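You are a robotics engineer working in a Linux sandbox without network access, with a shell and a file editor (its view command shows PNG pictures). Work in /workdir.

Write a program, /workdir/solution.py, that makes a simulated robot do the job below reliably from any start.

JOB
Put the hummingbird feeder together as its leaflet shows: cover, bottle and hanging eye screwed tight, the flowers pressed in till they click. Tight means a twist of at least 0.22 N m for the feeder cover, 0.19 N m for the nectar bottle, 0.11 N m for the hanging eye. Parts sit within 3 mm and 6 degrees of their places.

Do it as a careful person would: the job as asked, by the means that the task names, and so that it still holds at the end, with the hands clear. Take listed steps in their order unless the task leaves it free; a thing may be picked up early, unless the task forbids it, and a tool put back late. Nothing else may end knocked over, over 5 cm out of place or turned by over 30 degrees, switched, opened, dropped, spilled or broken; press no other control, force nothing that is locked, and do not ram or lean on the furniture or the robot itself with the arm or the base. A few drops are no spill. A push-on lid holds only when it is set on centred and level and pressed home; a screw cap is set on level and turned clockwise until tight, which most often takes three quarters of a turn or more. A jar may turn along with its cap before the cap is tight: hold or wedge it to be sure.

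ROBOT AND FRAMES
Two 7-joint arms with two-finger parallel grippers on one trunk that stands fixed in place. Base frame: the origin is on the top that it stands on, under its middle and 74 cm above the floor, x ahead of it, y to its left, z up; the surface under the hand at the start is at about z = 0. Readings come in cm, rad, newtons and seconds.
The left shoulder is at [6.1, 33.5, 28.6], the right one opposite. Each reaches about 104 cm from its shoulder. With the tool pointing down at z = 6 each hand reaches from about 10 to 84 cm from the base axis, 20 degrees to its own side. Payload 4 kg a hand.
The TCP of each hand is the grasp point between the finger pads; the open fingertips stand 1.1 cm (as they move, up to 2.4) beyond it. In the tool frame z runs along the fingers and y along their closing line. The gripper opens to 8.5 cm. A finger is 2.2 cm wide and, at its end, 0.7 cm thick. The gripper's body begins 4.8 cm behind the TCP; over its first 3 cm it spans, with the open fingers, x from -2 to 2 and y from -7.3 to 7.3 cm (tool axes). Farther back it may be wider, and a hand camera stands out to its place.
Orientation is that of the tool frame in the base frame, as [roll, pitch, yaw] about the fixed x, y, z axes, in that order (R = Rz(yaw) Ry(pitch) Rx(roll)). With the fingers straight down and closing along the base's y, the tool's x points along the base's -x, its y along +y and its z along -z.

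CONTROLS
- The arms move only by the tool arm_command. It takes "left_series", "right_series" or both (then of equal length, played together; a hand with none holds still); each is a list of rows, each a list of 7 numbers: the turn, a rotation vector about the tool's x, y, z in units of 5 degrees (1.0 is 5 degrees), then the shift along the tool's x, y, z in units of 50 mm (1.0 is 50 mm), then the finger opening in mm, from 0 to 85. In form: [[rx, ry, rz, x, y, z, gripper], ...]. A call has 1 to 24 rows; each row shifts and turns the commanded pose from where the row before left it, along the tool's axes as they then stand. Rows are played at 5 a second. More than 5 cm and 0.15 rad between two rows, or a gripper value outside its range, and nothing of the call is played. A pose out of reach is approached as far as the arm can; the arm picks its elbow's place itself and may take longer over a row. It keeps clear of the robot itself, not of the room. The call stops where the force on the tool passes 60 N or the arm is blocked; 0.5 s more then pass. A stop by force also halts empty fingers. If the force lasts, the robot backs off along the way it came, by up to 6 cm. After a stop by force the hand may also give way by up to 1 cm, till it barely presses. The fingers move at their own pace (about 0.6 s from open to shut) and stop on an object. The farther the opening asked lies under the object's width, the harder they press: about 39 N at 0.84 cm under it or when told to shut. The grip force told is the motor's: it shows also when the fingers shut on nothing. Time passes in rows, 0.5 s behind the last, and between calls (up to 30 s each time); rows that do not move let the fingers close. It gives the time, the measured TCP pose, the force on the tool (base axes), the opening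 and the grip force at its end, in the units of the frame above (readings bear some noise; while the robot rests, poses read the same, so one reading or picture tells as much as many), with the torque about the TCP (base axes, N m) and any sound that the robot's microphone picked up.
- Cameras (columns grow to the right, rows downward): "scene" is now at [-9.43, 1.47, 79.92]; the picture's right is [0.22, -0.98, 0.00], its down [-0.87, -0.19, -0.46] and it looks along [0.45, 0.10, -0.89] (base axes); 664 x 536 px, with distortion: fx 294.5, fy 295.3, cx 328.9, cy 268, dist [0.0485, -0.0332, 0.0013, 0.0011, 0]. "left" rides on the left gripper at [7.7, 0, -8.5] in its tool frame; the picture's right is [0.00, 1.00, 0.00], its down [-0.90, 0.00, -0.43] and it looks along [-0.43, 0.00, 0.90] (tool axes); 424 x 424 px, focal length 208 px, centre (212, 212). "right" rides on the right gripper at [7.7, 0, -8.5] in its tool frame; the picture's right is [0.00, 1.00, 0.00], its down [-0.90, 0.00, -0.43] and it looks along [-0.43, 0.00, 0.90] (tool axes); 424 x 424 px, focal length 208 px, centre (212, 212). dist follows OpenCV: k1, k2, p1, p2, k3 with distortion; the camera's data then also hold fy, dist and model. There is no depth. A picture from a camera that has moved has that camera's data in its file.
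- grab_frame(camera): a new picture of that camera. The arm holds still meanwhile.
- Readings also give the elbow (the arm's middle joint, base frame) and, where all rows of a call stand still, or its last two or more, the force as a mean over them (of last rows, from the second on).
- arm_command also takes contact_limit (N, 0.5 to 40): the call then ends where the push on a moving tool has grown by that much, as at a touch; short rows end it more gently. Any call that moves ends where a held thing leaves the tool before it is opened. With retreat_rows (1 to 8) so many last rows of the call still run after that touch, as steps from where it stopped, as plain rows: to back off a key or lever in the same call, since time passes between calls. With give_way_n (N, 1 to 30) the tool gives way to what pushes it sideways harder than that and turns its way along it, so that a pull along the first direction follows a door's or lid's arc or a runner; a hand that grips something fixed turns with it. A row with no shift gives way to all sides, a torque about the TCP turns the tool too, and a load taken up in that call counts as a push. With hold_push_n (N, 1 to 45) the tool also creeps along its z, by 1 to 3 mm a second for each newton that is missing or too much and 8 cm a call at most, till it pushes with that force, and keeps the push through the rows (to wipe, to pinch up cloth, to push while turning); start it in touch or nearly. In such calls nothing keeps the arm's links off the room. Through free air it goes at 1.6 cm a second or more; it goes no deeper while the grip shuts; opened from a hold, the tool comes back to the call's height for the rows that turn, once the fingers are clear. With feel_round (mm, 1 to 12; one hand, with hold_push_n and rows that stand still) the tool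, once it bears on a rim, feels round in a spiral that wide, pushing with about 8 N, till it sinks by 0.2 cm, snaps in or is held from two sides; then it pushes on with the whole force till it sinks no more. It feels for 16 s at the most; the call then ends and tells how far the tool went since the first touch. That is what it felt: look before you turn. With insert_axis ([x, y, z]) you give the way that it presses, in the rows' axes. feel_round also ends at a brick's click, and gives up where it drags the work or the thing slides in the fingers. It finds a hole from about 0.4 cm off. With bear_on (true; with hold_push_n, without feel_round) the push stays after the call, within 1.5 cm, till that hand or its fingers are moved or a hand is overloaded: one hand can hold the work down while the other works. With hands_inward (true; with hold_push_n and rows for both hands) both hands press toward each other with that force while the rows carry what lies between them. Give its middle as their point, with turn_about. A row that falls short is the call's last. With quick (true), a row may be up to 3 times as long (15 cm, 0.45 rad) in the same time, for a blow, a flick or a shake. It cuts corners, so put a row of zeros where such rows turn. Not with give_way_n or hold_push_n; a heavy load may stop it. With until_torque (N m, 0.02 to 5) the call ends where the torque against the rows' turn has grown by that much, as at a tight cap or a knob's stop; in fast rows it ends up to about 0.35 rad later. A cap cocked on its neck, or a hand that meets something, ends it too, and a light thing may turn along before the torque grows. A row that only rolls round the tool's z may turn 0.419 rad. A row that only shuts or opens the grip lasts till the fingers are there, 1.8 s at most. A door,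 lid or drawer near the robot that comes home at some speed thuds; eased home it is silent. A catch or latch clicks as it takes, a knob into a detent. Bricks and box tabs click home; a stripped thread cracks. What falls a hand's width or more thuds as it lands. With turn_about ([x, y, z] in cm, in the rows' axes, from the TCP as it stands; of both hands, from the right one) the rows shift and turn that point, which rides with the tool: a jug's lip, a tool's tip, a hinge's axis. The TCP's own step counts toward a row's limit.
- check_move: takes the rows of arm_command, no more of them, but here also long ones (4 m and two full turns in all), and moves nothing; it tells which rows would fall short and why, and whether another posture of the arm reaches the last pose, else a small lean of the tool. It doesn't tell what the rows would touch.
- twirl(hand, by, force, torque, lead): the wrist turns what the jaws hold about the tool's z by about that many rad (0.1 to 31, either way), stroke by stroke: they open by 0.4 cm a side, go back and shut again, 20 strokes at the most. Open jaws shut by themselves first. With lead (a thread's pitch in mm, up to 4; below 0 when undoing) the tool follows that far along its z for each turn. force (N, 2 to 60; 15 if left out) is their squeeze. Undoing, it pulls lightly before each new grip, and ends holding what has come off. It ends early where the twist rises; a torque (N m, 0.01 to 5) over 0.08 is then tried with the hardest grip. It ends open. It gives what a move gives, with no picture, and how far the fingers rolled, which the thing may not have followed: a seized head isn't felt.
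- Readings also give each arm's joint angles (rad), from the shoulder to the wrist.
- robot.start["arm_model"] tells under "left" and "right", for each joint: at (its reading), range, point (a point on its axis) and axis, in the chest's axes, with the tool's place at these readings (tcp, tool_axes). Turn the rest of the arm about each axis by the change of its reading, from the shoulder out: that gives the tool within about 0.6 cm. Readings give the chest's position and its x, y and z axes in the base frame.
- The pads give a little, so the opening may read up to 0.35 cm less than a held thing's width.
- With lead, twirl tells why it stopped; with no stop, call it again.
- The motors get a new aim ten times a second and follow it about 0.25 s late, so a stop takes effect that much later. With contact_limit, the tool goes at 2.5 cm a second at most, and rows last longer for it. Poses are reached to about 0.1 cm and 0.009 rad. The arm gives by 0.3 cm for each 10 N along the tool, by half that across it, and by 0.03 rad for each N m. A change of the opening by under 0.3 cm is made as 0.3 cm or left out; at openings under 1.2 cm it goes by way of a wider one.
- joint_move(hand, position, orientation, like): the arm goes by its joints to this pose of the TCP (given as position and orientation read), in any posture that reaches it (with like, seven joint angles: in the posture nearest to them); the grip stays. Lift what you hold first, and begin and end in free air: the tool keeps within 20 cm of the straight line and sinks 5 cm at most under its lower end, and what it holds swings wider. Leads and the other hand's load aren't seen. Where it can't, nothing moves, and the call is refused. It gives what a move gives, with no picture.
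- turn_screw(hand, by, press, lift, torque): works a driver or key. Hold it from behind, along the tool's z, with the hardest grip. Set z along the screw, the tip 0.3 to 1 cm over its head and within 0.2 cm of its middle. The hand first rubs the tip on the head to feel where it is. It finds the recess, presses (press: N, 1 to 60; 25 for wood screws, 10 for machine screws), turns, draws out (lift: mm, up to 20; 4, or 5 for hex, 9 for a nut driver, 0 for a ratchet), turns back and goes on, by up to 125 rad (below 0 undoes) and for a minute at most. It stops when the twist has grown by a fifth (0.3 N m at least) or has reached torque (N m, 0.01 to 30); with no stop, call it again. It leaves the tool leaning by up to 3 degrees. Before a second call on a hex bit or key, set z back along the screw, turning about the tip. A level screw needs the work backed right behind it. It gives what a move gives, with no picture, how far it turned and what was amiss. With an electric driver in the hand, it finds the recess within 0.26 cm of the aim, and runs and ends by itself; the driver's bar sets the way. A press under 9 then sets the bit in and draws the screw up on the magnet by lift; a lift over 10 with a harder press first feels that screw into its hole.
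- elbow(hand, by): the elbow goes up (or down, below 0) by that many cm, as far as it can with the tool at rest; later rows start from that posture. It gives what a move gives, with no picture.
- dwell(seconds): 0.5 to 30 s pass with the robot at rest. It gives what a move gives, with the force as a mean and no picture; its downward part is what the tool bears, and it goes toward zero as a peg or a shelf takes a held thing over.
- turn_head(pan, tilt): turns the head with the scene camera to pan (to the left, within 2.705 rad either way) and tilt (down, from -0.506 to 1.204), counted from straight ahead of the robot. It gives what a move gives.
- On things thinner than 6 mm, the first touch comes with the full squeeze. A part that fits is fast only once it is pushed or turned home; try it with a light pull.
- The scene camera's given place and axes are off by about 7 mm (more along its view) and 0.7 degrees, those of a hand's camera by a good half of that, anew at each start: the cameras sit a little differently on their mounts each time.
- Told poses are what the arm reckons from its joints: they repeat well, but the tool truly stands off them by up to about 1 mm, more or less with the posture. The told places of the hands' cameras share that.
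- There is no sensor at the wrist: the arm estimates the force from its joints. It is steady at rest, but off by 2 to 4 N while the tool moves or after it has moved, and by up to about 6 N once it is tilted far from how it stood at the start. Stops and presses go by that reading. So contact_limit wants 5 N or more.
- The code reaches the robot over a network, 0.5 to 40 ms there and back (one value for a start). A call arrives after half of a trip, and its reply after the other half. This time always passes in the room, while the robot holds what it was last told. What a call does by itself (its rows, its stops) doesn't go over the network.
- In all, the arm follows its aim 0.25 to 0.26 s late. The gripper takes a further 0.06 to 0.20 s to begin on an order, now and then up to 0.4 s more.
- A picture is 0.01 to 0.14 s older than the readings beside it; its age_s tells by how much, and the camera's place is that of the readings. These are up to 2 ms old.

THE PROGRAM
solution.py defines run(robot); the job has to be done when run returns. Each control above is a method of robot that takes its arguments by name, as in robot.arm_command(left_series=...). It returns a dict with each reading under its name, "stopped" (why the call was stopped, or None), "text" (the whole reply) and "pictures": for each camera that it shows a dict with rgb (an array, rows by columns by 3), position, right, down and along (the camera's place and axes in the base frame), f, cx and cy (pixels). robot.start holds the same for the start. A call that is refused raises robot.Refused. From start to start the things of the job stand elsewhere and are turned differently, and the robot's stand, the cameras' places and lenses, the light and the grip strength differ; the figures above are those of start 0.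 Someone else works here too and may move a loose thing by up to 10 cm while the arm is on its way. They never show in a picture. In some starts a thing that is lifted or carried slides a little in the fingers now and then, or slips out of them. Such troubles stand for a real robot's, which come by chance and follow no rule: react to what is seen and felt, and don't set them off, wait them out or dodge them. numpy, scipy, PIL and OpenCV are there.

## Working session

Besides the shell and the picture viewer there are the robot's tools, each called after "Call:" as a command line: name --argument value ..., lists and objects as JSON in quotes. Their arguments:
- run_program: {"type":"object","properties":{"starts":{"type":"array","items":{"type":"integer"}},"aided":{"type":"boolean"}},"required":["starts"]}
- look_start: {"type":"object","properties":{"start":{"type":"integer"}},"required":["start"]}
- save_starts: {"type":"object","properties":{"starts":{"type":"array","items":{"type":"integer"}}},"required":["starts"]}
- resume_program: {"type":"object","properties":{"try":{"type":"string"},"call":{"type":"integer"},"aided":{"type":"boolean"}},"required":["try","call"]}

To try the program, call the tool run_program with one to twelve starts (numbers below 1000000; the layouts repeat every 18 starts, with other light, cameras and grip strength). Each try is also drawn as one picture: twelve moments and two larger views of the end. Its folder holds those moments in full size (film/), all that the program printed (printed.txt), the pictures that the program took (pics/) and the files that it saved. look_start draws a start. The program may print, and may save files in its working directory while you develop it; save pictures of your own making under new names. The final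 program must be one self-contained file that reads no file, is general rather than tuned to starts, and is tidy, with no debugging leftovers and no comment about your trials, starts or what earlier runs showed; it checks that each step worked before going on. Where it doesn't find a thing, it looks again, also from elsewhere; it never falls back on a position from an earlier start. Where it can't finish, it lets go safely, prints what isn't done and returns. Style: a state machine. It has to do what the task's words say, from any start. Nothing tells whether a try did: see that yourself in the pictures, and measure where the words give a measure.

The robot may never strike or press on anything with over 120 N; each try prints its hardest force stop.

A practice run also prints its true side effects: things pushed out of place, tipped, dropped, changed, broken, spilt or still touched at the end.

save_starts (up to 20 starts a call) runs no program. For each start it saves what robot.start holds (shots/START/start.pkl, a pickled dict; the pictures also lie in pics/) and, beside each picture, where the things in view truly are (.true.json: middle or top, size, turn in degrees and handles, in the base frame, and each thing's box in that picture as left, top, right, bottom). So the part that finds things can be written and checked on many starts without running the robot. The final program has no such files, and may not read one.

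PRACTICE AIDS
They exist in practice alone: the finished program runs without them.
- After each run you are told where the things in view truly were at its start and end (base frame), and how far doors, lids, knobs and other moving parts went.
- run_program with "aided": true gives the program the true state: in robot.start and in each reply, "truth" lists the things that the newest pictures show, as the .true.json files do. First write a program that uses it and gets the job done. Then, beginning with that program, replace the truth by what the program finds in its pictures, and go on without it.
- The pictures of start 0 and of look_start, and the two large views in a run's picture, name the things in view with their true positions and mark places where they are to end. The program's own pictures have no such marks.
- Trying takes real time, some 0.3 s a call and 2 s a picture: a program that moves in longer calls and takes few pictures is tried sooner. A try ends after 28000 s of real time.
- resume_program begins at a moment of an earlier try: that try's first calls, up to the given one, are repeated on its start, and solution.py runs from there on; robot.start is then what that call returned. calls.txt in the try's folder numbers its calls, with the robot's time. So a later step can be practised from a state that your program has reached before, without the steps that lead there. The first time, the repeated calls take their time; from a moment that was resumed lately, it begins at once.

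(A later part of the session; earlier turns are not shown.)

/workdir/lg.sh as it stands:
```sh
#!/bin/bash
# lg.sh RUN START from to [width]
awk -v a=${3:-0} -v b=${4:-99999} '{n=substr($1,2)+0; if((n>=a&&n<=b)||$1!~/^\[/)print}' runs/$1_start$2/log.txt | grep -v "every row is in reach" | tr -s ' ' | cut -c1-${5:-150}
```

Call:
run_program --starts '[108,109,110,111,113,115,116,118,119,123,124,125]'

```text
start 108: the program ran to its end; ended at 940 s after 653 calls; force stops 0; side effects: none; picture: runs/040_start108/film.png
truly, at the start (base frame, cm): perch ring middle [42.5, 44.5, 1.4], turned -90.0 degrees; ant moat middle [47.3, -1.5, 2.0], turned 89.0 degrees; feeder cover middle [16.9, -7.0, 2.4], turned 166.0 degrees; feeding flower middle [22.2, 33.2, 2.1], turned -132.0 degrees; feeding flower middle [18.4, 26.5, 1.2], turned 133.0 degrees; feeding flower middle [25.8, 7.5, 2.1], turned -103.0 degrees; feeding flower middle [22.7, 38.8, 2.1], turned 60.0 degrees; nectar bottle middle [47.4, -9.0, 9.3], turned -90.0 degrees; hanging eye middle [33.9, 2.9, 1.6], turned 44.0 degrees; orange t-shirt middle [41.9, 68.2, 3.8], its own corners (two of the hem, then the upper outer ends) [[40.4, 66.2, 0.5], [41.2, 71.3, 0.6], [38.4, 76.6, 0.5], [47.0, 63.6, 0.5]], the middle of its top edge [41.5, 70.8, 7.4], 18% lying open; teal board middle [35.9, 21.0, 1.3], turned -90.0 degrees; nectar basin middle [31.4, 23.5, 2.6], turned -90.0 degrees; hummingbird feeder leaflet middle [63.3, 21.0, 13.3], turned -90.0 degrees; dryer ball middle [24.7, 64.5, 3.2], turned -90.0 degrees; wash basket middle [36.9, 69.0, 2.8], turned -90.0 degrees; folded teal t-shirt middle [44.0, -26.3, 3.1], turned -89.0 degrees
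truly, at the end (base frame, cm): perch ring middle [31.2, 24.1, 2.0], turned -124.0 degrees; ant moat middle [31.3, 24.2, 19.1], turned 97.0 degrees; feeder cover middle [31.2, 24.1, 5.0], turned 174.0 degrees; feeding flower middle [28.4, 20.9, 4.7], turned -142.0 degrees; feeding flower middle [33.4, 20.4, 4.7], turned 124.0 degrees; feeding flower middle [27.3, 25.9, 4.7], turned -114.0 degrees; feeding flower middle [35.4, 25.0, 4.7], turned 178.0 degrees; feeding flower middle [31.7, 28.4, 4.7], turned 59.0 degrees; nectar bottle middle [31.2, 24.1, 13.1], turned 85.0 degrees; hanging eye middle [31.3, 24.1, 22.6], turned 159.0 degrees; dryer ball middle [24.7, 64.5, 3.2], turned -90.0 degrees; orange t-shirt middle [41.9, 68.2, 3.8], its own corners (two of the hem, then the upper outer ends) [[40.4, 66.2, 0.5], [41.2, 71.3, 0.6], [38.4, 76.6, 0.5], [47.0, 63.6, 0.5]], the middle of its top edge [41.5, 70.8, 7.4], 18% lying open; wash basket middle [36.9, 69.0, 2.8], turned -90.0 degrees
[464 596s] setback: the part slipped out of the fingers
[653 940s] the feeder is put together

start 109: the program ran to its end; ended at 1299 s after 936 calls; force stops 0; side effects: none; picture: runs/040_start109/film.png
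truly, at the start (base frame, cm): perch ring middle [42.5, 44.5, 1.4], turned -90.0 degrees; ant moat middle [35.9, 11.8, 2.0], turned -20.0 degrees; feeder cover middle [23.3, 2.8, 2.6], turned -172.0 degrees; feeding flower middle [27.9, 50.4, 2.1], turned -11.0 degrees; feeding flower middle [23.0, 47.8, 2.1], turned 141.0 degrees; feeding flower middle [16.7, 35.4, 1.2], turned -107.0 degrees; feeding flower middle [22.3, 39.4, 2.1], turned 149.0 degrees; feeding flower middle [25.6, 55.3, 2.1], turned 179.0 degrees; nectar bottle middle [58.4, -5.5, 2.8], turned 35.0 degrees; hanging eye middle [46.7, -1.9, 1.6], turned 162.0 degrees; orange t-shirt middle [41.9, 68.2, 3.8], its own corners (two of the hem, then the upper outer ends) [[40.4, 66.2, 0.5], [41.2, 71.3, 0.6], [38.4, 76.6, 0.5], [47.0, 63.6, 0.5]], the middle of its top edge [41.5, 70.8, 7.4], 18% lying open; teal board middle [35.9, 21.0, 1.3], turned -90.0 degrees; nectar basin middle [31.4, 23.5, 2.6], turned -90.0 degrees; dryer ball middle [24.7, 64.5, 3.2], turned -90.0 degrees; hummingbird feeder leaflet middle [63.3, 21.0, 13.3], turned -90.0 degrees; wash basket middle [36.9, 69.0, 2.8], turned -90.0 degrees
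truly, at the end (base frame, cm): perch ring middle [31.1, 23.9, 2.0], turned -117.0 degrees; ant moat middle [31.0, 23.9, 19.1], turned -16.0 degrees; feeder cover middle [31.1, 23.9, 5.0], turned -165.0 degrees; feeding flower middle [34.7, 26.2, 4.7], turned -93.0 degrees; feeding flower middle [34.4, 21.2, 4.7], turned 163.0 degrees; feeding flower middle [26.8, 24.2, 4.7], turned -108.0 degrees; feeding flower middle [30.0, 28.1, 4.7], turned -178.0 degrees; feeding flower middle [29.6, 19.9, 4.7], turned 164.0 degrees; nectar bottle middle [31.1, 23.9, 13.1], turned 4.0 degrees; hanging eye middle [31.1, 23.9, 22.6], turned 156.0 degrees; dryer ball middle [24.7, 64.5, 3.2], turned -90.0 degrees; orange t-shirt middle [41.9, 68.2, 3.8], its own corners (two of the hem, then the upper outer ends) [[40.4, 66.2, 0.5], [41.2, 71.3, 0.6], [38.4, 76.6, 0.5], [47.0, 63.6, 0.5]], the middle of its top edge [41.5, 70.8, 7.4], 18% lying open; wash basket middle [36.9, 69.0, 2.8], turned -90.0 degrees
[288 375s] setback: the flower is not where it was
[610 765s] setback: the nectar bottle does not go into its seat
[936 1299s] the feeder is put together

start 110: the program ran to its end; ended at 1105 s after 756 calls; force stops 0; side effects: none; picture: runs/040_start110/film.png
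truly, at the start (base frame, cm): perch ring middle [42.5, 44.5, 1.4], turned -90.0 degrees; ant moat middle [34.3, 8.8, 2.0], turned 91.0 degrees; feeder cover middle [21.2, -4.0, 2.6], turned 80.0 degrees; feeding flower middle [24.0, 43.8, 2.1], turned -4.0 degrees; feeding flower middle [29.9, 51.7, 2.1], turned -177.0 degrees; feeding flower middle [17.4, 14.0, 1.2], turned -44.0 degrees; feeding flower middle [22.1, 21.7, 2.1], turned 177.0 degrees; nectar bottle middle [50.5, -1.6, 3.7], turned 73.0 degrees; hanging eye middle [40.6, -11.3, 1.6], turned -164.0 degrees; orange t-shirt middle [41.9, 68.2, 3.8], its own corners (two of the hem, then the upper outer ends) [[40.4, 66.2, 0.5], [41.2, 71.3, 0.6], [38.4, 76.6, 0.5], [47.0, 63.6, 0.5]], the middle of its top edge [41.5, 70.8, 7.4], 18% lying open; wash basket middle [36.9, 69.0, 2.8], turned -90.0 degrees; dryer ball middle [24.7, 64.5, 3.2], turned -90.0 degrees; teal board middle [35.9, 21.0, 1.3], turned -90.0 degrees; nectar basin middle [31.4, 23.5, 2.6], turned -90.0 degrees; hummingbird feeder leaflet middle [63.3, 21.0, 13.3], turned -90.0 degrees; folded teal t-shirt middle [44.0, -26.3, 3.1], turned -89.0 degrees
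truly, at the end (base frame, cm): perch ring middle [31.4, 24.0, 2.0], turned -121.0 degrees; ant moat middle [31.4, 24.0, 19.1], turned 91.0 degrees; feeder cover middle [31.5, 23.9, 5.0], turned 48.0 degrees; feeding flower middle [35.2, 26.1, 4.7], turned -44.0 degrees; feeding flower middle [29.8, 20.0, 4.7], turned 126.0 degrees; feeding flower middle [27.2, 24.4, 4.7], turned -46.0 degrees; feeding flower middle [30.6, 28.2, 4.7], turned 119.0 degrees; feeding flower middle [34.7, 21.1, 4.7], turned 95.0 degrees; nectar bottle middle [31.5, 23.9, 13.1], turned 25.0 degrees; hanging eye middle [31.5, 23.9, 22.6], turned 150.0 degrees; dryer ball middle [24.7, 64.5, 3.2], turned -90.0 degrees; orange t-shirt middle [41.9, 68.2, 3.8], its own corners (two of the hem, then the upper outer ends) [[40.4, 66.2, 0.5], [41.2, 71.3, 0.6], [38.4, 76.6, 0.5], [47.0, 63.6, 0.5]], the middle of its top edge [41.5, 70.8, 7.4], 18% lying open; wash basket middle [36.9, 69.0, 2.8], turned -90.0 degrees
[105 154s] setback: the part slipped out of the fingers
[756 1105s] the feeder is put together

start 111: the program ran to its end; ended at 1167 s after 738 calls; force stops 0; side effects: none; picture: runs/040_start111/film.png
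truly, at the start (base frame, cm): perch ring middle [37.5, 29.5, 1.4], turned -90.0 degrees; ant moat middle [33.9, -17.2, 2.0], turned -90.0 degrees; feeder cover middle [15.9, -15.4, 2.6], turned 106.0 degrees; feeding flower middle [17.4, 39.6, 2.1], turned -176.0 degrees; feeding flower middle [18.3, 18.8, 2.1], turned -110.0 degrees; feeding flower middle [12.1, 23.2, 1.2], turned -98.0 degrees; feeding flower middle [12.3, 10.8, 1.2], turned 173.0 degrees; feeding flower middle [23.7, -4.7, 2.1], turned -96.0 degrees; nectar bottle middle [41.5, -19.3, 3.8], turned -6.0 degrees; hanging eye middle [33.7, -22.6, 1.6], turned 3.0 degrees; hummingbird feeder leaflet middle [58.3, 6.0, 13.3], turned -90.0 degrees; orange t-shirt middle [36.9, 53.2, 3.8], its own corners (two of the hem, then the upper outer ends) [[35.4, 51.2, 0.5], [36.2, 56.3, 0.6], [33.4, 61.6, 0.5], [42.0, 48.6, 0.5]], the middle of its top edge [36.5, 55.8, 7.4], 18% lying open; teal board middle [30.9, 6.0, 1.3], turned -90.0 degrees; nectar basin middle [26.4, 8.5, 2.6], turned -90.0 degrees; citrus press middle [85.0, 19.0, 27.5], turned 0.0 degrees; wash basket middle [31.9, 54.0, 2.8], turned -90.0 degrees
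truly, at the end (base frame, cm): perch ring middle [26.2, 8.9, 2.0], turned -53.0 degrees; ant moat middle [26.3, 9.0, 19.1], turned -91.0 degrees; feeder cover middle [26.3, 9.0, 5.0], turned 99.0 degrees; feeding flower middle [28.2, 5.2, 4.7], turned -158.0 degrees; feeding flower middle [23.2, 5.9, 4.7], turned -85.0 degrees; feeding flower middle [22.4, 10.9, 4.7], turned 119.0 degrees; feeding flower middle [27.0, 13.2, 4.7], turned -4.0 degrees; nectar bottle middle [26.3, 9.0, 13.1], turned -143.0 degrees; hanging eye middle [26.3, 9.0, 22.6], turned -58.0 degrees; orange t-shirt middle [36.9, 53.2, 3.8], its own corners (two of the hem, then the upper outer ends) [[35.4, 51.2, 0.5], [36.2, 56.3, 0.6], [33.4, 61.6, 0.5], [42.0, 48.6, 0.5]], the middle of its top edge [36.5, 55.8, 7.4], 18% lying open; wash basket middle [31.9, 54.0, 2.8], turned -90.0 degrees; folded teal t-shirt middle [39.0, -41.3, 3.1], turned -89.0 degrees; wooden tray middle [19.0, -38.0, 1.6], turned -90.0 degrees; folded blue t-shirt middle [38.8, -41.0, 1.0], turned -91.0 degrees
truly, parts that move: press lever turns from -85 (shut) to 13 (open) degrees: -85 at the start, -85 to -85 on the way, -85 at the end
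[430 604s] setback: no free way for the left arm
[738 1167s] the feeder is put together

start 113: the program ran to its end; ended at 1067 s after 702 calls; force stops 0; side effects: none; picture: runs/040_start113/film.png
truly, at the start (base frame, cm): perch ring middle [37.5, 29.5, 1.4], turned -90.0 degrees; ant moat middle [33.9, -17.2, 2.0], turned -90.0 degrees; feeder cover middle [22.0, -14.0, 2.6], turned 84.0 degrees; feeding flower middle [16.2, 33.9, 2.1], turned -35.0 degrees; feeding flower middle [15.3, 22.6, 2.1], turned -85.0 degrees; feeding flower middle [17.1, 12.3, 2.1], turned -30.0 degrees; feeding flower middle [26.2, -2.2, 2.1], turned -100.0 degrees; feeding flower middle [13.4, 28.9, 1.2], turned -24.0 degrees; nectar bottle middle [42.4, -24.0, 9.3], turned -90.0 degrees; hanging eye middle [48.7, -18.6, 1.1], turned -108.0 degrees; hummingbird feeder leaflet middle [58.3, 6.0, 13.3], turned -90.0 degrees; nectar basin middle [26.4, 8.5, 2.6], turned -90.0 degrees; teal board middle [30.9, 6.0, 1.3], turned -90.0 degrees; folded teal t-shirt middle [39.0, -41.3, 3.1], turned -89.0 degrees; folded blue t-shirt middle [38.8, -41.0, 1.0], turned -91.0 degrees; orange t-shirt middle [36.9, 53.2, 3.8], its own corners (two of the hem, then the upper outer ends) [[35.4, 51.2, 0.5], [36.2, 56.4, 0.6], [33.3, 61.6, 0.5], [42.0, 48.6, 0.5]], the middle of its top edge [36.5, 55.8, 7.4], 18% lying open
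truly, at the end (base frame, cm): perch ring middle [26.2, 9.1, 2.0], turned 172.0 degrees; ant moat middle [26.3, 9.2, 19.1], turned -93.0 degrees; feeder cover middle [26.3, 9.1, 5.0], turned 77.0 degrees; feeding flower middle [22.3, 7.5, 4.7], turned -25.0 degrees; feeding flower middle [26.7, 4.9, 4.7], turned -83.0 degrees; feeding flower middle [28.5, 12.8, 4.7], turned -107.0 degrees; feeding flower middle [23.5, 12.4, 4.7], turned -34.0 degrees; nectar bottle middle [26.3, 9.1, 13.1], turned 94.0 degrees; hanging eye middle [26.3, 9.2, 22.6], turned -154.0 degrees; orange t-shirt middle [36.9, 53.2, 3.8], its own corners (two of the hem, then the upper outer ends) [[35.4, 51.2, 0.5], [36.2, 56.4, 0.6], [33.3, 61.6, 0.5], [42.0, 48.6, 0.5]], the middle of its top edge [36.5, 55.8, 7.4], 18% lying open; wash basket middle [31.9, 54.0, 2.8], turned -90.0 degrees; folded teal t-shirt middle [39.0, -41.3, 3.1], turned -89.0 degrees; wooden tray middle [19.0, -38.0, 1.6], turned -90.0 degrees; folded blue t-shirt middle [38.8, -41.0, 1.0], turned -91.0 degrees
truly, parts that move: press lever turns from -85 (shut) to 13 (open) degrees: -85 at the start, -85 to -85 on the way, -85 at the end
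[702 1067s] the feeder is put together

start 115: the program ran to its end; ended at 1068 s after 711 calls; force stops 0; side effects: none; picture: runs/040_start115/film.png
truly, at the start (base frame, cm): perch ring middle [37.5, 29.5, 1.4], turned -90.0 degrees; ant moat middle [33.4, -18.8, 2.0], turned 89.0 degrees; feeder cover middle [19.8, -11.8, 2.6], turned -86.0 degrees; feeding flower middle [22.8, 25.3, 2.1], turned -46.0 degrees; feeding flower middle [19.1, 30.2, 2.1], turned -128.0 degrees; feeding flower middle [12.4, 12.5, 1.2], turned -172.0 degrees; feeding flower middle [17.7, 18.0, 2.1], turned -123.0 degrees; feeding flower middle [17.7, 35.9, 2.1], turned 89.0 degrees; nectar bottle middle [49.0, -22.3, 3.5], turned -67.0 degrees; hanging eye middle [40.0, -19.7, 1.6], turned 139.0 degrees; hummingbird feeder leaflet middle [58.3, 6.0, 13.3], turned -90.0 degrees; teal board middle [30.9, 6.0, 1.3], turned -90.0 degrees; nectar basin middle [26.4, 8.5, 2.6], turned -90.0 degrees; orange t-shirt middle [36.9, 53.2, 3.8], its own corners (two of the hem, then the upper outer ends) [[35.4, 51.2, 0.5], [36.2, 56.3, 0.6], [33.4, 61.6, 0.5], [42.0, 48.6, 0.5]], the middle of its top edge [36.5, 55.8, 7.4], 18% lying open; press lever middle [85.0, 28.1, 52.1], turned to -85.0 degrees (shut -85.0, open 13.0); citrus press middle [85.0, 19.0, 27.5], turned 0.0 degrees
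truly, at the end (base frame, cm): perch ring middle [25.7, 9.3, 2.0], turned -45.0 degrees; ant moat middle [25.9, 9.3, 19.1], turned 87.0 degrees; feeder cover middle [25.9, 9.3, 5.0], turned -76.0 degrees; feeding flower middle [28.6, 12.6, 4.7], turned -66.0 degrees; feeding flower middle [25.5, 5.1, 4.7], turned -106.0 degrees; feeding flower middle [21.7, 8.3, 4.7], turned 160.0 degrees; feeding flower middle [29.8, 7.7, 4.7], turned -128.0 degrees; feeding flower middle [23.6, 13.0, 4.7], turned 82.0 degrees; nectar bottle middle [25.9, 9.3, 13.1], turned 117.0 degrees; hanging eye middle [25.8, 9.4, 22.6], turned -62.0 degrees; dryer ball middle [19.7, 49.5, 3.2], turned -90.0 degrees; orange t-shirt middle [36.9, 53.2, 3.8], its own corners (two of the hem, then the upper outer ends) [[35.4, 51.2, 0.5], [36.2, 56.3, 0.6], [33.4, 61.6, 0.5], [42.0, 48.6, 0.5]], the middle of its top edge [36.5, 55.8, 7.4], 18% lying open; wash basket middle [31.9, 54.0, 2.8], turned -90.0 degrees; folded teal t-shirt middle [39.0, -41.3, 3.1], turned -89.0 degrees; wooden tray middle [19.0, -38.0, 1.6], turned -90.0 degrees; folded blue t-shirt middle [38.8, -41.0, 1.0], turned -91.0 degrees
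truly, parts that move: press lever turns from -85 (shut) to 13 (open) degrees: -85 at the start, -85 to -85 on the way, -85 at the end
[710 1068s] the feeder is put together

start 116: the program ran to its end; ended at 951 s after 659 calls; force stops 0; side effects: none; picture: runs/040_start116/film.png
truly, at the start (base frame, cm): perch ring middle [42.5, 44.5, 1.4], turned -90.0 degrees; ant moat middle [34.2, 5.4, 2.0], turned 156.0 degrees; feeder cover middle [22.5, 1.5, 2.6], turned 87.0 degrees; feeding flower middle [21.6, 33.7, 2.1], turned -148.0 degrees; feeding flower middle [26.7, 48.4, 2.1], turned 32.0 degrees; feeding flower middle [24.6, 54.0, 2.1], turned 62.0 degrees; feeding flower middle [17.1, 25.2, 1.2], turned -103.0 degrees; nectar bottle middle [47.4, -9.0, 9.3], turned -90.0 degrees; hanging eye middle [46.8, -1.0, 1.6], turned 71.0 degrees; orange t-shirt middle [41.9, 68.2, 3.8], its own corners (two of the hem, then the upper outer ends) [[40.4, 66.2, 0.5], [41.2, 71.3, 0.6], [38.4, 76.6, 0.5], [47.0, 63.6, 0.5]], the middle of its top edge [41.5, 70.8, 7.4], 18% lying open; wash basket middle [36.9, 69.0, 2.8], turned -90.0 degrees; dryer ball middle [24.7, 64.5, 3.2], turned -90.0 degrees; teal board middle [35.9, 21.0, 1.3], turned -90.0 degrees; nectar basin middle [31.4, 23.5, 2.6], turned -90.0 degrees; hummingbird feeder leaflet middle [63.3, 21.0, 13.3], turned -90.0 degrees; folded teal t-shirt middle [44.0, -26.3, 3.1], turned -89.0 degrees
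truly, at the end (base frame, cm): perch ring middle [31.6, 23.6, 2.0], turned -145.0 degrees; ant moat middle [31.7, 23.5, 19.1], turned 160.0 degrees; feeder cover middle [31.7, 23.6, 5.0], turned 67.0 degrees; feeding flower middle [29.5, 27.3, 4.7], turned 179.0 degrees; feeding flower middle [35.6, 21.9, 4.7], turned -2.0 degrees; feeding flower middle [34.5, 26.8, 4.7], turned -6.0 degrees; feeding flower middle [31.3, 19.3, 4.7], turned 33.0 degrees; feeding flower middle [27.5, 22.6, 4.7], turned -114.0 degrees; nectar bottle middle [31.7, 23.6, 13.1], turned 68.0 degrees; hanging eye middle [31.7, 23.6, 22.6], turned 151.0 degrees; dryer ball middle [24.7, 64.5, 3.2], turned -90.0 degrees; orange t-shirt middle [41.9, 68.2, 3.8], its own corners (two of the hem, then the upper outer ends) [[40.4, 66.2, 0.5], [41.2, 71.3, 0.6], [38.4, 76.6, 0.5], [47.0, 63.6, 0.5]], the middle of its top edge [41.5, 70.8, 7.4], 18% lying open; wash basket middle [36.9, 69.0, 2.8], turned -90.0 degrees
[659 951s] the feeder is put together

start 118: the program ran to its end; ended at 943 s after 641 calls; force stops 0; side effects: none; picture: runs/040_start118/film.png
truly, at the start (base frame, cm): perch ring middle [42.5, 47.1, 1.4], turned 179.0 degrees; ant moat middle [33.5, 6.6, 2.0], turned 116.0 degrees; feeder cover middle [19.2, -7.0, 2.6], turned -156.0 degrees; feeding flower middle [24.7, 47.5, 2.1], turned 1.0 degrees; feeding flower middle [21.7, 32.4, 2.1], turned -83.0 degrees; feeding flower middle [21.6, 37.2, 2.1], turned 150.0 degrees; feeding flower middle [21.0, 51.7, 2.1], turned -36.0 degrees; feeding flower middle [20.5, 21.8, 2.1], turned 168.0 degrees; nectar bottle middle [52.6, -7.6, 3.8], turned 85.0 degrees; hanging eye middle [45.7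, -6.0, 1.6], turned -92.0 degrees; orange t-shirt middle [41.9, 68.2, 3.8], its own corners (two of the hem, then the upper outer ends) [[40.4, 66.2, 0.5], [41.2, 71.3, 0.6], [38.4, 76.6, 0.5], [47.0, 63.6, 0.5]], the middle of its top edge [41.5, 70.8, 7.4], 18% lying open; teal board middle [35.9, 21.0, 1.3], turned -90.0 degrees; wash basket middle [36.9, 69.0, 2.8], turned -90.0 degrees; nectar basin middle [31.4, 23.5, 2.6], turned -90.0 degrees; dryer ball middle [24.7, 64.5, 3.2], turned -90.0 degrees; hummingbird feeder leaflet middle [63.3, 21.0, 13.3], turned -90.0 degrees
truly, at the end (base frame, cm): perch ring middle [31.5, 23.7, 2.0], turned 162.0 degrees; ant moat middle [31.4, 23.8, 19.1], turned 118.0 degrees; feeder cover middle [31.4, 23.7, 5.0], turned -151.0 degrees; feeding flower middle [27.2, 22.9, 4.7], turned 53.0 degrees; feeding flower middle [30.9, 19.5, 4.7], turned -51.0 degrees; feeding flower middle [34.3, 26.9, 4.7], turned 67.0 degrees; feeding flower middle [29.3, 27.5, 4.7], turned -4.0 degrees; feeding flower middle [35.3, 21.9, 4.7], turned 170.0 degrees; nectar bottle middle [31.4, 23.7, 13.1], turned 76.0 degrees; hanging eye middle [31.4, 23.7, 22.6], turned 177.0 degrees; dryer ball middle [24.7, 64.5, 3.2], turned -90.0 degrees; orange t-shirt middle [41.9, 68.2, 3.8], its own corners (two of the hem, then the upper outer ends) [[40.4, 66.2, 0.5], [41.2, 71.3, 0.6], [38.4, 76.6, 0.5], [47.0, 63.6, 0.5]], the middle of its top edge [41.5, 70.8, 7.4], 18% lying open; wash basket middle [36.9, 69.0, 2.8], turned -90.0 degrees
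[641 943s] the feeder is put together

start 119: the program ran to its end; ended at 1395 s after 887 calls; force stops 0; side effects: none; picture: runs/040_start119/film.png
truly, at the start (base frame, cm): perch ring middle [37.5, 29.5, 1.4], turned -90.0 degrees; ant moat middle [33.9, -17.2, 2.0], turned -90.0 degrees; feeder cover middle [22.5, -16.6, 2.6], turned -82.0 degrees; feeding flower middle [14.4, 9.1, 2.1], turned 167.0 degrees; feeding flower middle [15.7, 32.5, 2.1], turned 131.0 degrees; feeding flower middle [15.5, -4.9, 2.1], turned -60.0 degrees; feeding flower middle [12.2, 25.8, 1.2], turned -89.0 degrees; feeding flower middle [18.9, 39.3, 2.1], turned 133.0 degrees; nectar bottle middle [46.3, -18.8, 3.7], turned 74.0 degrees; hanging eye middle [48.8, -26.3, 0.9], turned -9.0 degrees; hummingbird feeder leaflet middle [58.3, 6.0, 13.3], turned -90.0 degrees; orange t-shirt middle [36.9, 53.2, 3.8], its own corners (two of the hem, then the upper outer ends) [[35.4, 51.2, 0.5], [36.2, 56.3, 0.6], [33.4, 61.6, 0.5], [42.0, 48.6, 0.5]], the middle of its top edge [36.5, 55.8, 7.4], 18% lying open; teal board middle [30.9, 6.0, 1.3], turned -90.0 degrees; nectar basin middle [26.4, 8.5, 2.6], turned -90.0 degrees; wash basket middle [31.9, 54.0, 2.8], turned -90.0 degrees; dryer ball middle [19.7, 49.5, 3.2], turned -90.0 degrees
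truly, at the end (base frame, cm): perch ring middle [26.3, 8.6, 2.0], turned -44.0 degrees; ant moat middle [26.4, 8.6, 19.1], turned -95.0 degrees; feeder cover middle [26.3, 8.7, 5.0], turned -76.0 degrees; feeding flower middle [30.3, 7.1, 4.7], turned 162.0 degrees; feeding flower middle [24.1, 12.4, 4.7], turned 128.0 degrees; feeding flower middle [26.0, 4.4, 4.7], turned -51.0 degrees; feeding flower middle [29.1, 12.0, 4.7], turned -35.0 degrees; feeding flower middle [22.2, 7.7, 4.7], turned -177.0 degrees; nectar bottle middle [26.3, 8.7, 13.1], turned 88.0 degrees; hanging eye middle [26.4, 8.7, 22.6], turned 177.0 degrees; dryer ball middle [19.7, 49.5, 3.2], turned -90.0 degrees; orange t-shirt middle [36.9, 53.2, 3.8], its own corners (two of the hem, then the upper outer ends) [[35.4, 51.2, 0.5], [36.2, 56.3, 0.6], [33.4, 61.6, 0.5], [42.0, 48.6, 0.5]], the middle of its top edge [36.5, 55.8, 7.4], 18% lying open; wash basket middle [31.9, 54.0, 2.8], turned -90.0 degrees; folded teal t-shirt middle [39.0, -41.3, 3.1], turned -89.0 degrees; wooden tray middle [19.0, -38.0, 1.6], turned -90.0 degrees; folded blue t-shirt middle [38.8, -41.0, 1.0], turned -91.0 degrees
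[561 837s] setback: the part slipped out of the fingers
[645 979s] setback: the part slipped out of the fingers
[886 1395s] the feeder is put together

start 123: the program ran to its end; ended at 978 s after 692 calls; force stops 0; side effects: none; picture: runs/040_start123/film.png
truly, at the start (base frame, cm): perch ring middle [37.5, 39.5, 1.4], turned -90.0 degrees; ant moat middle [29.2, 3.5, 2.0], turned 25.0 degrees; feeder cover middle [16.6, -1.5, 2.6], turned -6.0 degrees; feeding flower middle [16.6, 37.4, 2.1], turned -175.0 degrees; feeding flower middle [13.5, 26.4, 1.2], turned -177.0 degrees; feeding flower middle [22.6, 36.8, 2.1], turned -75.0 degrees; feeding flower middle [18.6, 32.6, 2.1], turned -103.0 degrees; nectar bottle middle [42.4, -14.0, 9.3], turned -90.0 degrees; hanging eye middle [33.4, -15.0, 3.3], turned -90.0 degrees; orange t-shirt middle [36.9, 63.2, 3.8], its own corners (two of the hem, then the upper outer ends) [[35.4, 61.2, 0.5], [36.2, 66.3, 0.6], [33.4, 71.6, 0.5], [42.0, 58.6, 0.5]], the middle of its top edge [36.5, 65.8, 7.4], 18% lying open; hummingbird feeder leaflet middle [58.8, 16.6, 13.3], turned -91.0 degrees; wash basket middle [31.9, 64.0, 2.8], turned -90.0 degrees; teal board middle [30.9, 16.0, 1.3], turned -90.0 degrees; nectar basin middle [26.4, 18.5, 2.6], turned -90.0 degrees; citrus press middle [85.0, 29.0, 27.5], turned 0.0 degrees
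truly, at the end (base frame, cm): perch ring middle [26.1, 18.9, 2.0], turned -101.0 degrees; ant moat middle [26.1, 19.0, 19.1], turned 32.0 degrees; feeder cover middle [26.1, 18.9, 5.0], turned -9.0 degrees; feeding flower middle [21.8, 18.2, 4.7], turned -74.0 degrees; feeding flower middle [29.9, 17.0, 4.7], turned -176.0 degrees; feeding flower middle [24.1, 22.7, 4.7], turned -176.0 degrees; feeding flower middle [25.4, 14.7, 4.7], turned 147.0 degrees; nectar bottle middle [26.1, 18.9, 13.1], turned 78.0 degrees; hanging eye middle [26.1, 18.9, 22.6], turned -125.0 degrees; dryer ball middle [19.7, 59.5, 3.2], turned -90.0 degrees; orange t-shirt middle [36.9, 63.2, 3.8], its own corners (two of the hem, then the upper outer ends) [[35.4, 61.2, 0.5], [36.2, 66.3, 0.6], [33.4, 71.6, 0.5], [42.0, 58.6, 0.5]], the middle of its top edge [36.5, 65.8, 7.4], 18% lying open; wash basket middle [31.9, 64.0, 2.8], turned -90.0 degrees; folded teal t-shirt middle [39.0, -31.3, 3.1], turned -89.0 degrees; wooden tray middle [19.0, -28.0, 1.6], turned -90.0 degrees; folded blue t-shirt middle [38.8, -31.0, 1.0], turned -91.0 degrees
[692 978s] the feeder is put together

start 124: the program ran to its end; ended at 1082 s after 686 calls; force stops 0; side effects: none; picture: runs/040_start124/film.png
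truly, at the start (base frame, cm): perch ring middle [37.5, 29.5, 1.4], turned -90.0 degrees; ant moat middle [33.9, -17.2, 2.0], turned -90.0 degrees; feeder cover middle [21.1, -9.5, 2.6], turned 56.0 degrees; feeding flower middle [17.6, 39.7, 2.1], turned 127.0 degrees; feeding flower middle [13.5, 33.0, 1.2], turned 32.0 degrees; feeding flower middle [16.5, 25.7, 2.1], turned 63.0 degrees; feeding flower middle [12.3, 11.3, 1.2], turned -57.0 degrees; feeding flower middle [15.2, 4.0, 2.1], turned -78.0 degrees; nectar bottle middle [42.4, -24.0, 9.3], turned -90.0 degrees; hanging eye middle [30.5, -24.2, 1.6], turned -15.0 degrees; hummingbird feeder leaflet middle [58.3, 6.0, 13.3], turned -90.0 degrees; teal board middle [30.9, 6.0, 1.3], turned -90.0 degrees; nectar basin middle [26.4, 8.5, 2.6], turned -90.0 degrees; orange t-shirt middle [36.9, 53.2, 3.8], its own corners (two of the hem, then the upper outer ends) [[35.4, 51.2, 0.5], [36.2, 56.3, 0.6], [33.4, 61.6, 0.5], [42.0, 48.6, 0.5]], the middle of its top edge [36.5, 55.8, 7.4], 18% lying open; citrus press middle [85.0, 19.0, 27.5], turned 0.0 degrees; press lever middle [85.0, 28.1, 52.1], turned to -85.0 degrees (shut -85.0, open 13.0)
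truly, at the end (base frame, cm): perch ring middle [26.1, 8.8, 2.0], turned -42.0 degrees; ant moat middle [26.3, 8.7, 19.1], turned -92.0 degrees; feeder cover middle [26.2, 8.7, 5.0], turned 54.0 degrees; feeding flower middle [29.7, 11.2, 4.7], turned -131.0 degrees; feeding flower middle [24.9, 12.8, 4.7], turned -21.0 degrees; feeding flower middle [29.7, 6.2, 4.7], turned 46.0 degrees; feeding flower middle [21.9, 8.7, 4.7], turned -79.0 degrees; feeding flower middle [24.9, 4.6, 4.7], turned -121.0 degrees; nectar bottle middle [26.2, 8.7, 13.1], turned 62.0 degrees; hanging eye middle [26.2, 8.7, 22.6], turned -62.0 degrees; dryer ball middle [19.7, 49.5, 3.2], turned -90.0 degrees; orange t-shirt middle [36.9, 53.2, 3.8], its own corners (two of the hem, then the upper outer ends) [[35.4, 51.2, 0.5], [36.2, 56.3, 0.6], [33.4, 61.6, 0.5], [42.0, 48.6, 0.5]], the middle of its top edge [36.5, 55.8, 7.4], 18% lying open; wash basket middle [31.9, 54.0, 2.8], turned -90.0 degrees; folded teal t-shirt middle [39.0, -41.3, 3.1], turned -89.0 degrees; wooden tray middle [19.0, -38.0, 1.6], turned -90.0 degrees; folded blue t-shirt middle [38.8, -41.0, 1.0], turned -91.0 degrees
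truly, parts that move: press lever turns from -85 (shut) to 13 (open) degrees: -85 at the start, -85 to -85 on the way, -85 at the end
[686 1082s] the feeder is put together

start 125: the program ran to its end; ended at 1002 s after 649 calls; force stops 0; side effects: none; picture: runs/040_start125/film.png
truly, at the start (base frame, cm): perch ring middle [37.5, 39.5, 1.4], turned -90.0 degrees; ant moat middle [27.8, 2.1, 2.0], turned -167.0 degrees; feeder cover middle [13.6, -12.4, 2.6], turned -177.0 degrees; feeding flower middle [16.1, 33.9, 2.1], turned 103.0 degrees; feeding flower middle [25.9, 46.7, 2.1], turned -147.0 degrees; feeding flower middle [15.9, 26.3, 2.1], turned -102.0 degrees; nectar bottle middle [49.9, -10.6, 3.3], turned 18.0 degrees; hanging eye middle [33.4, -15.0, 3.3], turned -90.0 degrees; orange t-shirt middle [36.9, 63.2, 3.8], its own corners (two of the hem, then the upper outer ends) [[35.4, 61.2, 0.5], [36.2, 66.3, 0.6], [33.4, 71.6, 0.5], [42.0, 58.6, 0.5]], the middle of its top edge [36.5, 65.8, 7.4], 18% lying open; teal board middle [30.9, 16.0, 1.3], turned -90.0 degrees; hummingbird feeder leaflet middle [58.3, 16.0, 13.3], turned -90.0 degrees; nectar basin middle [26.4, 18.5, 2.6], turned -90.0 degrees; wash basket middle [31.9, 64.0, 2.8], turned -90.0 degrees; dryer ball middle [19.7, 59.5, 3.2], turned -90.0 degrees; folded teal t-shirt middle [39.0, -31.3, 3.1], turned -89.0 degrees
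truly, at the end (base frame, cm): perch ring middle [26.0, 18.4, 2.0], turned -84.0 degrees; ant moat middle [26.0, 18.5, 19.1], turned 176.0 degrees; feeder cover middle [26.0, 18.4, 5.0], turned 150.0 degrees; feeding flower middle [30.3, 17.6, 4.7], turned 100.0 degrees; feeding flower middle [28.2, 22.2, 4.7], turned 141.0 degrees; feeding flower middle [26.5, 14.2, 4.7], turned 38.0 degrees; feeding flower middle [22.1, 16.7, 4.7], turned -117.0 degrees; feeding flower middle [23.2, 21.6, 4.7], turned 65.0 degrees; nectar bottle middle [26.0, 18.4, 13.1], turned 59.0 degrees; hanging eye middle [26.1, 18.5, 22.6], turned -110.0 degrees; dryer ball middle [19.7, 59.5, 3.2], turned -90.0 degrees; orange t-shirt middle [36.9, 63.2, 3.8], its own corners (two of the hem, then the upper outer ends) [[35.4, 61.2, 0.5], [36.2, 66.3, 0.6], [33.4, 71.6, 0.5], [42.0, 58.6, 0.5]], the middle of its top edge [36.5, 65.8, 7.4], 18% lying open; wash basket middle [31.9, 64.0, 2.8], turned -90.0 degrees; folded teal t-shirt middle [39.0, -31.3, 3.1], turned -89.0 degrees; wooden tray middle [19.0, -28.0, 1.6], turned -90.0 degrees; folded blue t-shirt middle [38.8, -31.0, 1.0], turned -91.0 degrees
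truly, parts that move: press lever turns from -85 (shut) to 13 (open) degrees: -85 at the start, -85 to -85 on the way, -85 at the end
[649 1002s] the feeder is put together
```

```bash
cd /workdir; ./lg.sh 040 109 395 640 200 | cut -c1-260; echo; ./lg.sh 040 111 410 440 200
```

```text
[396 553s] held flower [34.88 25.92 7.43] lean 0 ch [-0.01 -0.03 -0.01] 0.3d 
[396 553s] seen feeder [31.32 23.55 2.56] lean 1 moved 0.03 score 0.63
[401 561s] ! heard: snap
[401 561s] push 16 rows 10 d [-0.01 0.01 -0.12] F [-5.4 -5.8 14.3] Tz 0.12 
[402 562s] pressed [0.11] at [ 0.03 0.01 -0.01] tool z [ 0.53 0.04 -0.84]
[405 565s] step: set the bottle in
[405 565s] seen bottle [58.41 -5.47 2.86] lean 90 moved 0.00 score 0.35
[405 565s] noway right [31.99 25.7 11.29] -> [60.49 -8.46 10.95] no free way for the right arm cpu 1.67
[405 565s] noway right [31.99 25.7 11.29] -> [60.49 -8.46 10.95] no free way for the right arm cpu 2.48
[405 565s] noway right [31.99 25.7 11.29] -> [58.49 -5.59 10.95] no free way for the right arm cpu 1.82
[405 565s] noway right [31.99 25.7 11.29] -> [58.49 -5.59 10.95] no free way for the right arm cpu 3.10
[411 588s] plan right nectar bottle tilt 1.57 h 6.60 cost 1.63 tool z [ 0. -0. -1.] to feeder
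[411 588s] seen bottle [58.39 -5.6 2.85] lean 90 moved 0.15 score 0.38
[413 589s] seen bottle [58.37 -5.56 2.86] lean 90 moved 0.05 score 0.44
[417 594s] gap 5.60
[419 595s] held bottle [58.33 -5.48 7.88] lean 90 ch [-0.02 0. -0.07] 0.8d 
[420 596s] noway right [59.32 -6.9 9.04] -> [31.34 22.43 16.97] no free way for the right arm cpu 1.71
[420 596s] noway right [59.32 -6.9 9.04] -> [31.34 22.43 16.97] no free way for the right arm cpu 3.32
[424 606s] held bottle [34.05 26.27 19.55] lean 0 ch [0.11 0.01 0.03] 0.2d 
[424 606s] seen feeder [30.73 23.6 2.6 ] lean 0 moved 0.63 score 0.60
[426 607s] held bottle [30.74 23.56 16.61] lean 0 ch [ 0.03 -0.03 0.05] 0.3d 
[426 607s] seen feeder [30.73 23.61 2.6 ] lean 0 moved 0.01 score 0.61
[610 765s] lowered [1.36, 1.34, 1.34, 1.35, 1.32, 1.33, 1.36, 1.34, 1.35, 1.34, 1.32, 1.35, 1.35, 1.34, 1.35, 1.34, 1.34, 1.35, 1.34, 1.35, 1.34, 1.34, 1.34, 1.35, 1.33, 1.34, 1.34, 1.36, 1.35, 1.35] 
[610 765s] setback: the nectar bottle does not go into its seat
[610 765s] step: recover
[622 777s] lowered [-0.24] at [-0.02 0.04 -0.24] tool z [-0. -0. -1.]
[627 782s] step: look the table over

[418 588s] push 8.00 rows 19 d [ 0.03 -0.01 -0.26] F [-1.4 -0.5 6.8] Tz 0.01 
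[419 589s] room 0.60 of 1.50 q [ 0.63 0.22 -0.29 2.08 0.09 0.85 2.29] slack [ 0.21 -1. ] free [ 57.31 34.09 22.39 54.05 -11.26] other [-0.79 -0.01 0.18 1.83 0. 1.32 -2.46]
[427 601s] room 0.00 of 6.58 q [ 1.85 1.04 1.94 2.12 -0.94 1.57 -1.75] slack [0.41] free [ 9.27 12.58 -8.26 20.9 20.68] other [-0.79 -0.01 0.18 1.83 0. 1.32 -2.46]
[428 602s] room -0.00 of -6.58 q [ 1.85 1.04 1.94 2.12 -0.94 1.57 -1.75] slack [0.4] free [ 9.89 13.27 -9.06 17.85 20.67] other [-0.79 -0.01 0.18 1.83 0. 1.32 -2.46]
[430 604s] noway left [26.58 8.41 25.8 ] -> [23. 58. 32.] no free way for the left arm cpu 1.36
[430 604s] noway left [26.58 8.41 25.8 ] -> [23. 58. 32.] no free way for the left arm cpu 2.76
[430 604s] setback: no free way for the left arm
[430 604s] step: recover
[432 609s] step: look the table over
[432 609s] noway left [26.53 8.37 30.3 ] -> [39. 51. 23.] no free way for the left arm cpu 1.79
[432 609s] noway left [26.53 8.37 30.3 ] -> [39. 51. 23.] no free way for the left arm cpu 3.60
[432 609s] noway left [26.53 8.37 30.3 ] -> [31. 25. 23.] no free way for the left arm cpu 2.56
[432 609s] noway left [26.53 8.37 30.3 ] -> [31. 25. 23.] no free way for the left arm cpu 4.93
[432 609s] noway left [26.53 8.37 30.3 ] -> [31. 25. 27.] no free way for the left arm cpu 2.27
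[432 609s] noway left [26.53 8.37 30.3 ] -> [31. 25. 27.] no free way for the left arm cpu 4.48
[432 609s] noway left [26.53 8.37 30.3 ] -> [31. 25. 31.] no free way for the left arm cpu 2.31
[432 609s] noway left [26.53 8.37 30.3 ] -> [31. 25. 31.] no free way for the left arm cpu 4.61
[432 609s] noway left [26.53 8.37 30.3 ] -> [31. 25. 35.] no free way for the left arm cpu 1.76
[432 609s] noway left [26.53 8.37 30.3 ] -> [31. 25. 35.] no free way for the left arm cpu 3.55
```

```bash
cd /workdir; ./lg.sh 040 119 545 700 160; echo; ./lg.sh 040 108 455 500 160; echo;  ./lg.sh 040 109 280 290 160
```

```text
[548 826s] plan right hanging eye tilt 1.57 h 0.80 cost 3.17 tool z [-0.07 0.09 -0.99] to spot
[548 826s] seen eye [ 48.72 -26.44 1.03] lean 93 moved 0.18 score 0.60
[550 827s] seen eye [ 48.71 -26.49 1.06] lean 95 moved 0.14 score 0.58
[560 835s] gap 1.52
[561 837s] setback: the part slipped out of the fingers
[561 837s] step: recover
[562 837s] ! stopped stopped in row 1 (right hand): the held thing left the tool; the commanded pose is now the measured one
[564 839s] step: look the table over
[595 892s] seen feeder [26.4 8.46 2.58] lean 0 moved 0.03 score 0.74
[595 892s] on feeder moat [26.4 8.5 18.92] lean 0 share 0.96
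[595 892s] on feeder eye [26.39 8.5 23.14] lean 0 share 0.01
[595 892s] read ['perch ring', 'feeder cover', 'nectar bottle', 'ant moat'] {0: True, 4: True, 2: True, 3: True, 1: True}
[595 892s] stock eye [ 50.5 -26.55 2.5 ] lean 11 0.46
[623 942s] stock eye [ 51.8 -26.63 0.71] lean 102 0.54
[623 942s] step: set the hanging eye on
[623 942s] seen eye [ 51.8 -26.63 0.71] lean 102 moved 0.00 score 0.54
[628 962s] plan right hanging eye tilt 1.40 h 0.80 cost 1.62 tool z [-0. 0.38 -0.93] to spot
[628 962s] seen eye [ 51.72 -26.71 0.7 ] lean 101 moved 0.16 score 0.50
[630 964s] seen eye [ 51.83 -26.59 0.7 ] lean 101 moved 0.30 score 0.54
[640 972s] gap 1.61
[642 974s] held eye [ 51.78 -26.51 6.95] lean 102 ch [-0.02 -0.01 -0.02] 0.6d 
[645 979s] ! heard: thud
[645 979s] ! stopped stopped in row 10 (right hand): the held thing left the tool; the commanded pose is now the measured one
[645 979s] setback: the part slipped out of the fingers
[645 979s] step: recover
[648 982s] step: look the table over
[687 1035s] seen feeder [26.38 8.45 2.56] lean 0 moved 0.04 score 0.70
[687 1035s] on feeder moat [26.33 8.59 18.82] lean 0 share 0.90
[687 1035s] on feeder eye [26.4 8.53 23.14] lean 0 share 0.01
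[687 1035s] read ['perch ring', 'feeder cover', 'nectar bottle', 'ant moat'] {0: True, 4: True, 2: True, 3: True, 1: True}

[455 589s] seen eye [34.02 2.9 1.62] lean 101 moved 0.04 score 0.76
[461 594s] gap 1.61
[463 596s] held eye [34.09 2.9 6.87] lean 104 ch [ 0.04 -0.07 -0.04] 3.1d 
[464 596s] ! stopped stopped in row 1 (right hand): the held thing left the tool; the commanded pose is now the measured one
[464 596s] setback: the part slipped out of the fingers
[464 596s] step: recover
[467 599s] step: look the table over
[496 648s] seen feeder [31.05 24.08 2.53] lean 0 moved 0.12 score 0.68
[496 648s] on feeder moat [31.15 24.04 18.97] lean 1 share 0.91
[496 648s] on feeder eye [31.07 24.08 23.11] lean 0 share 0.00
[496 648s] read ['perch ring', 'feeder cover', 'nectar bottle', 'ant moat'] {2: True, 4: True, 3: True, 1: True, 0: True}
[496 648s] stock eye [33.32 3.72 1.6 ] lean 101 0.76
[496 648s] step: set the hanging eye on
[496 648s] seen eye [33.32 3.72 1.6 ] lean 101 moved 0.00 score 0.76

[280 357s] step: press the flowers in
[280 357s] seen flower [25.78 55.3 2.09] lean 0 moved 0.00 score 0.62
[286 373s] plan right flower tilt -0.80 h 1.98 cost 2.77 tool z [-0.18 0.69 -0.7 ] to feeder
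[286 373s] seen flower [25.54 55.55 2.1 ] lean 0 moved 0.35 score 0.31
[288 375s] setback: the flower is not where it was
[288 375s] step: recover
[290 378s] step: look the table over
```

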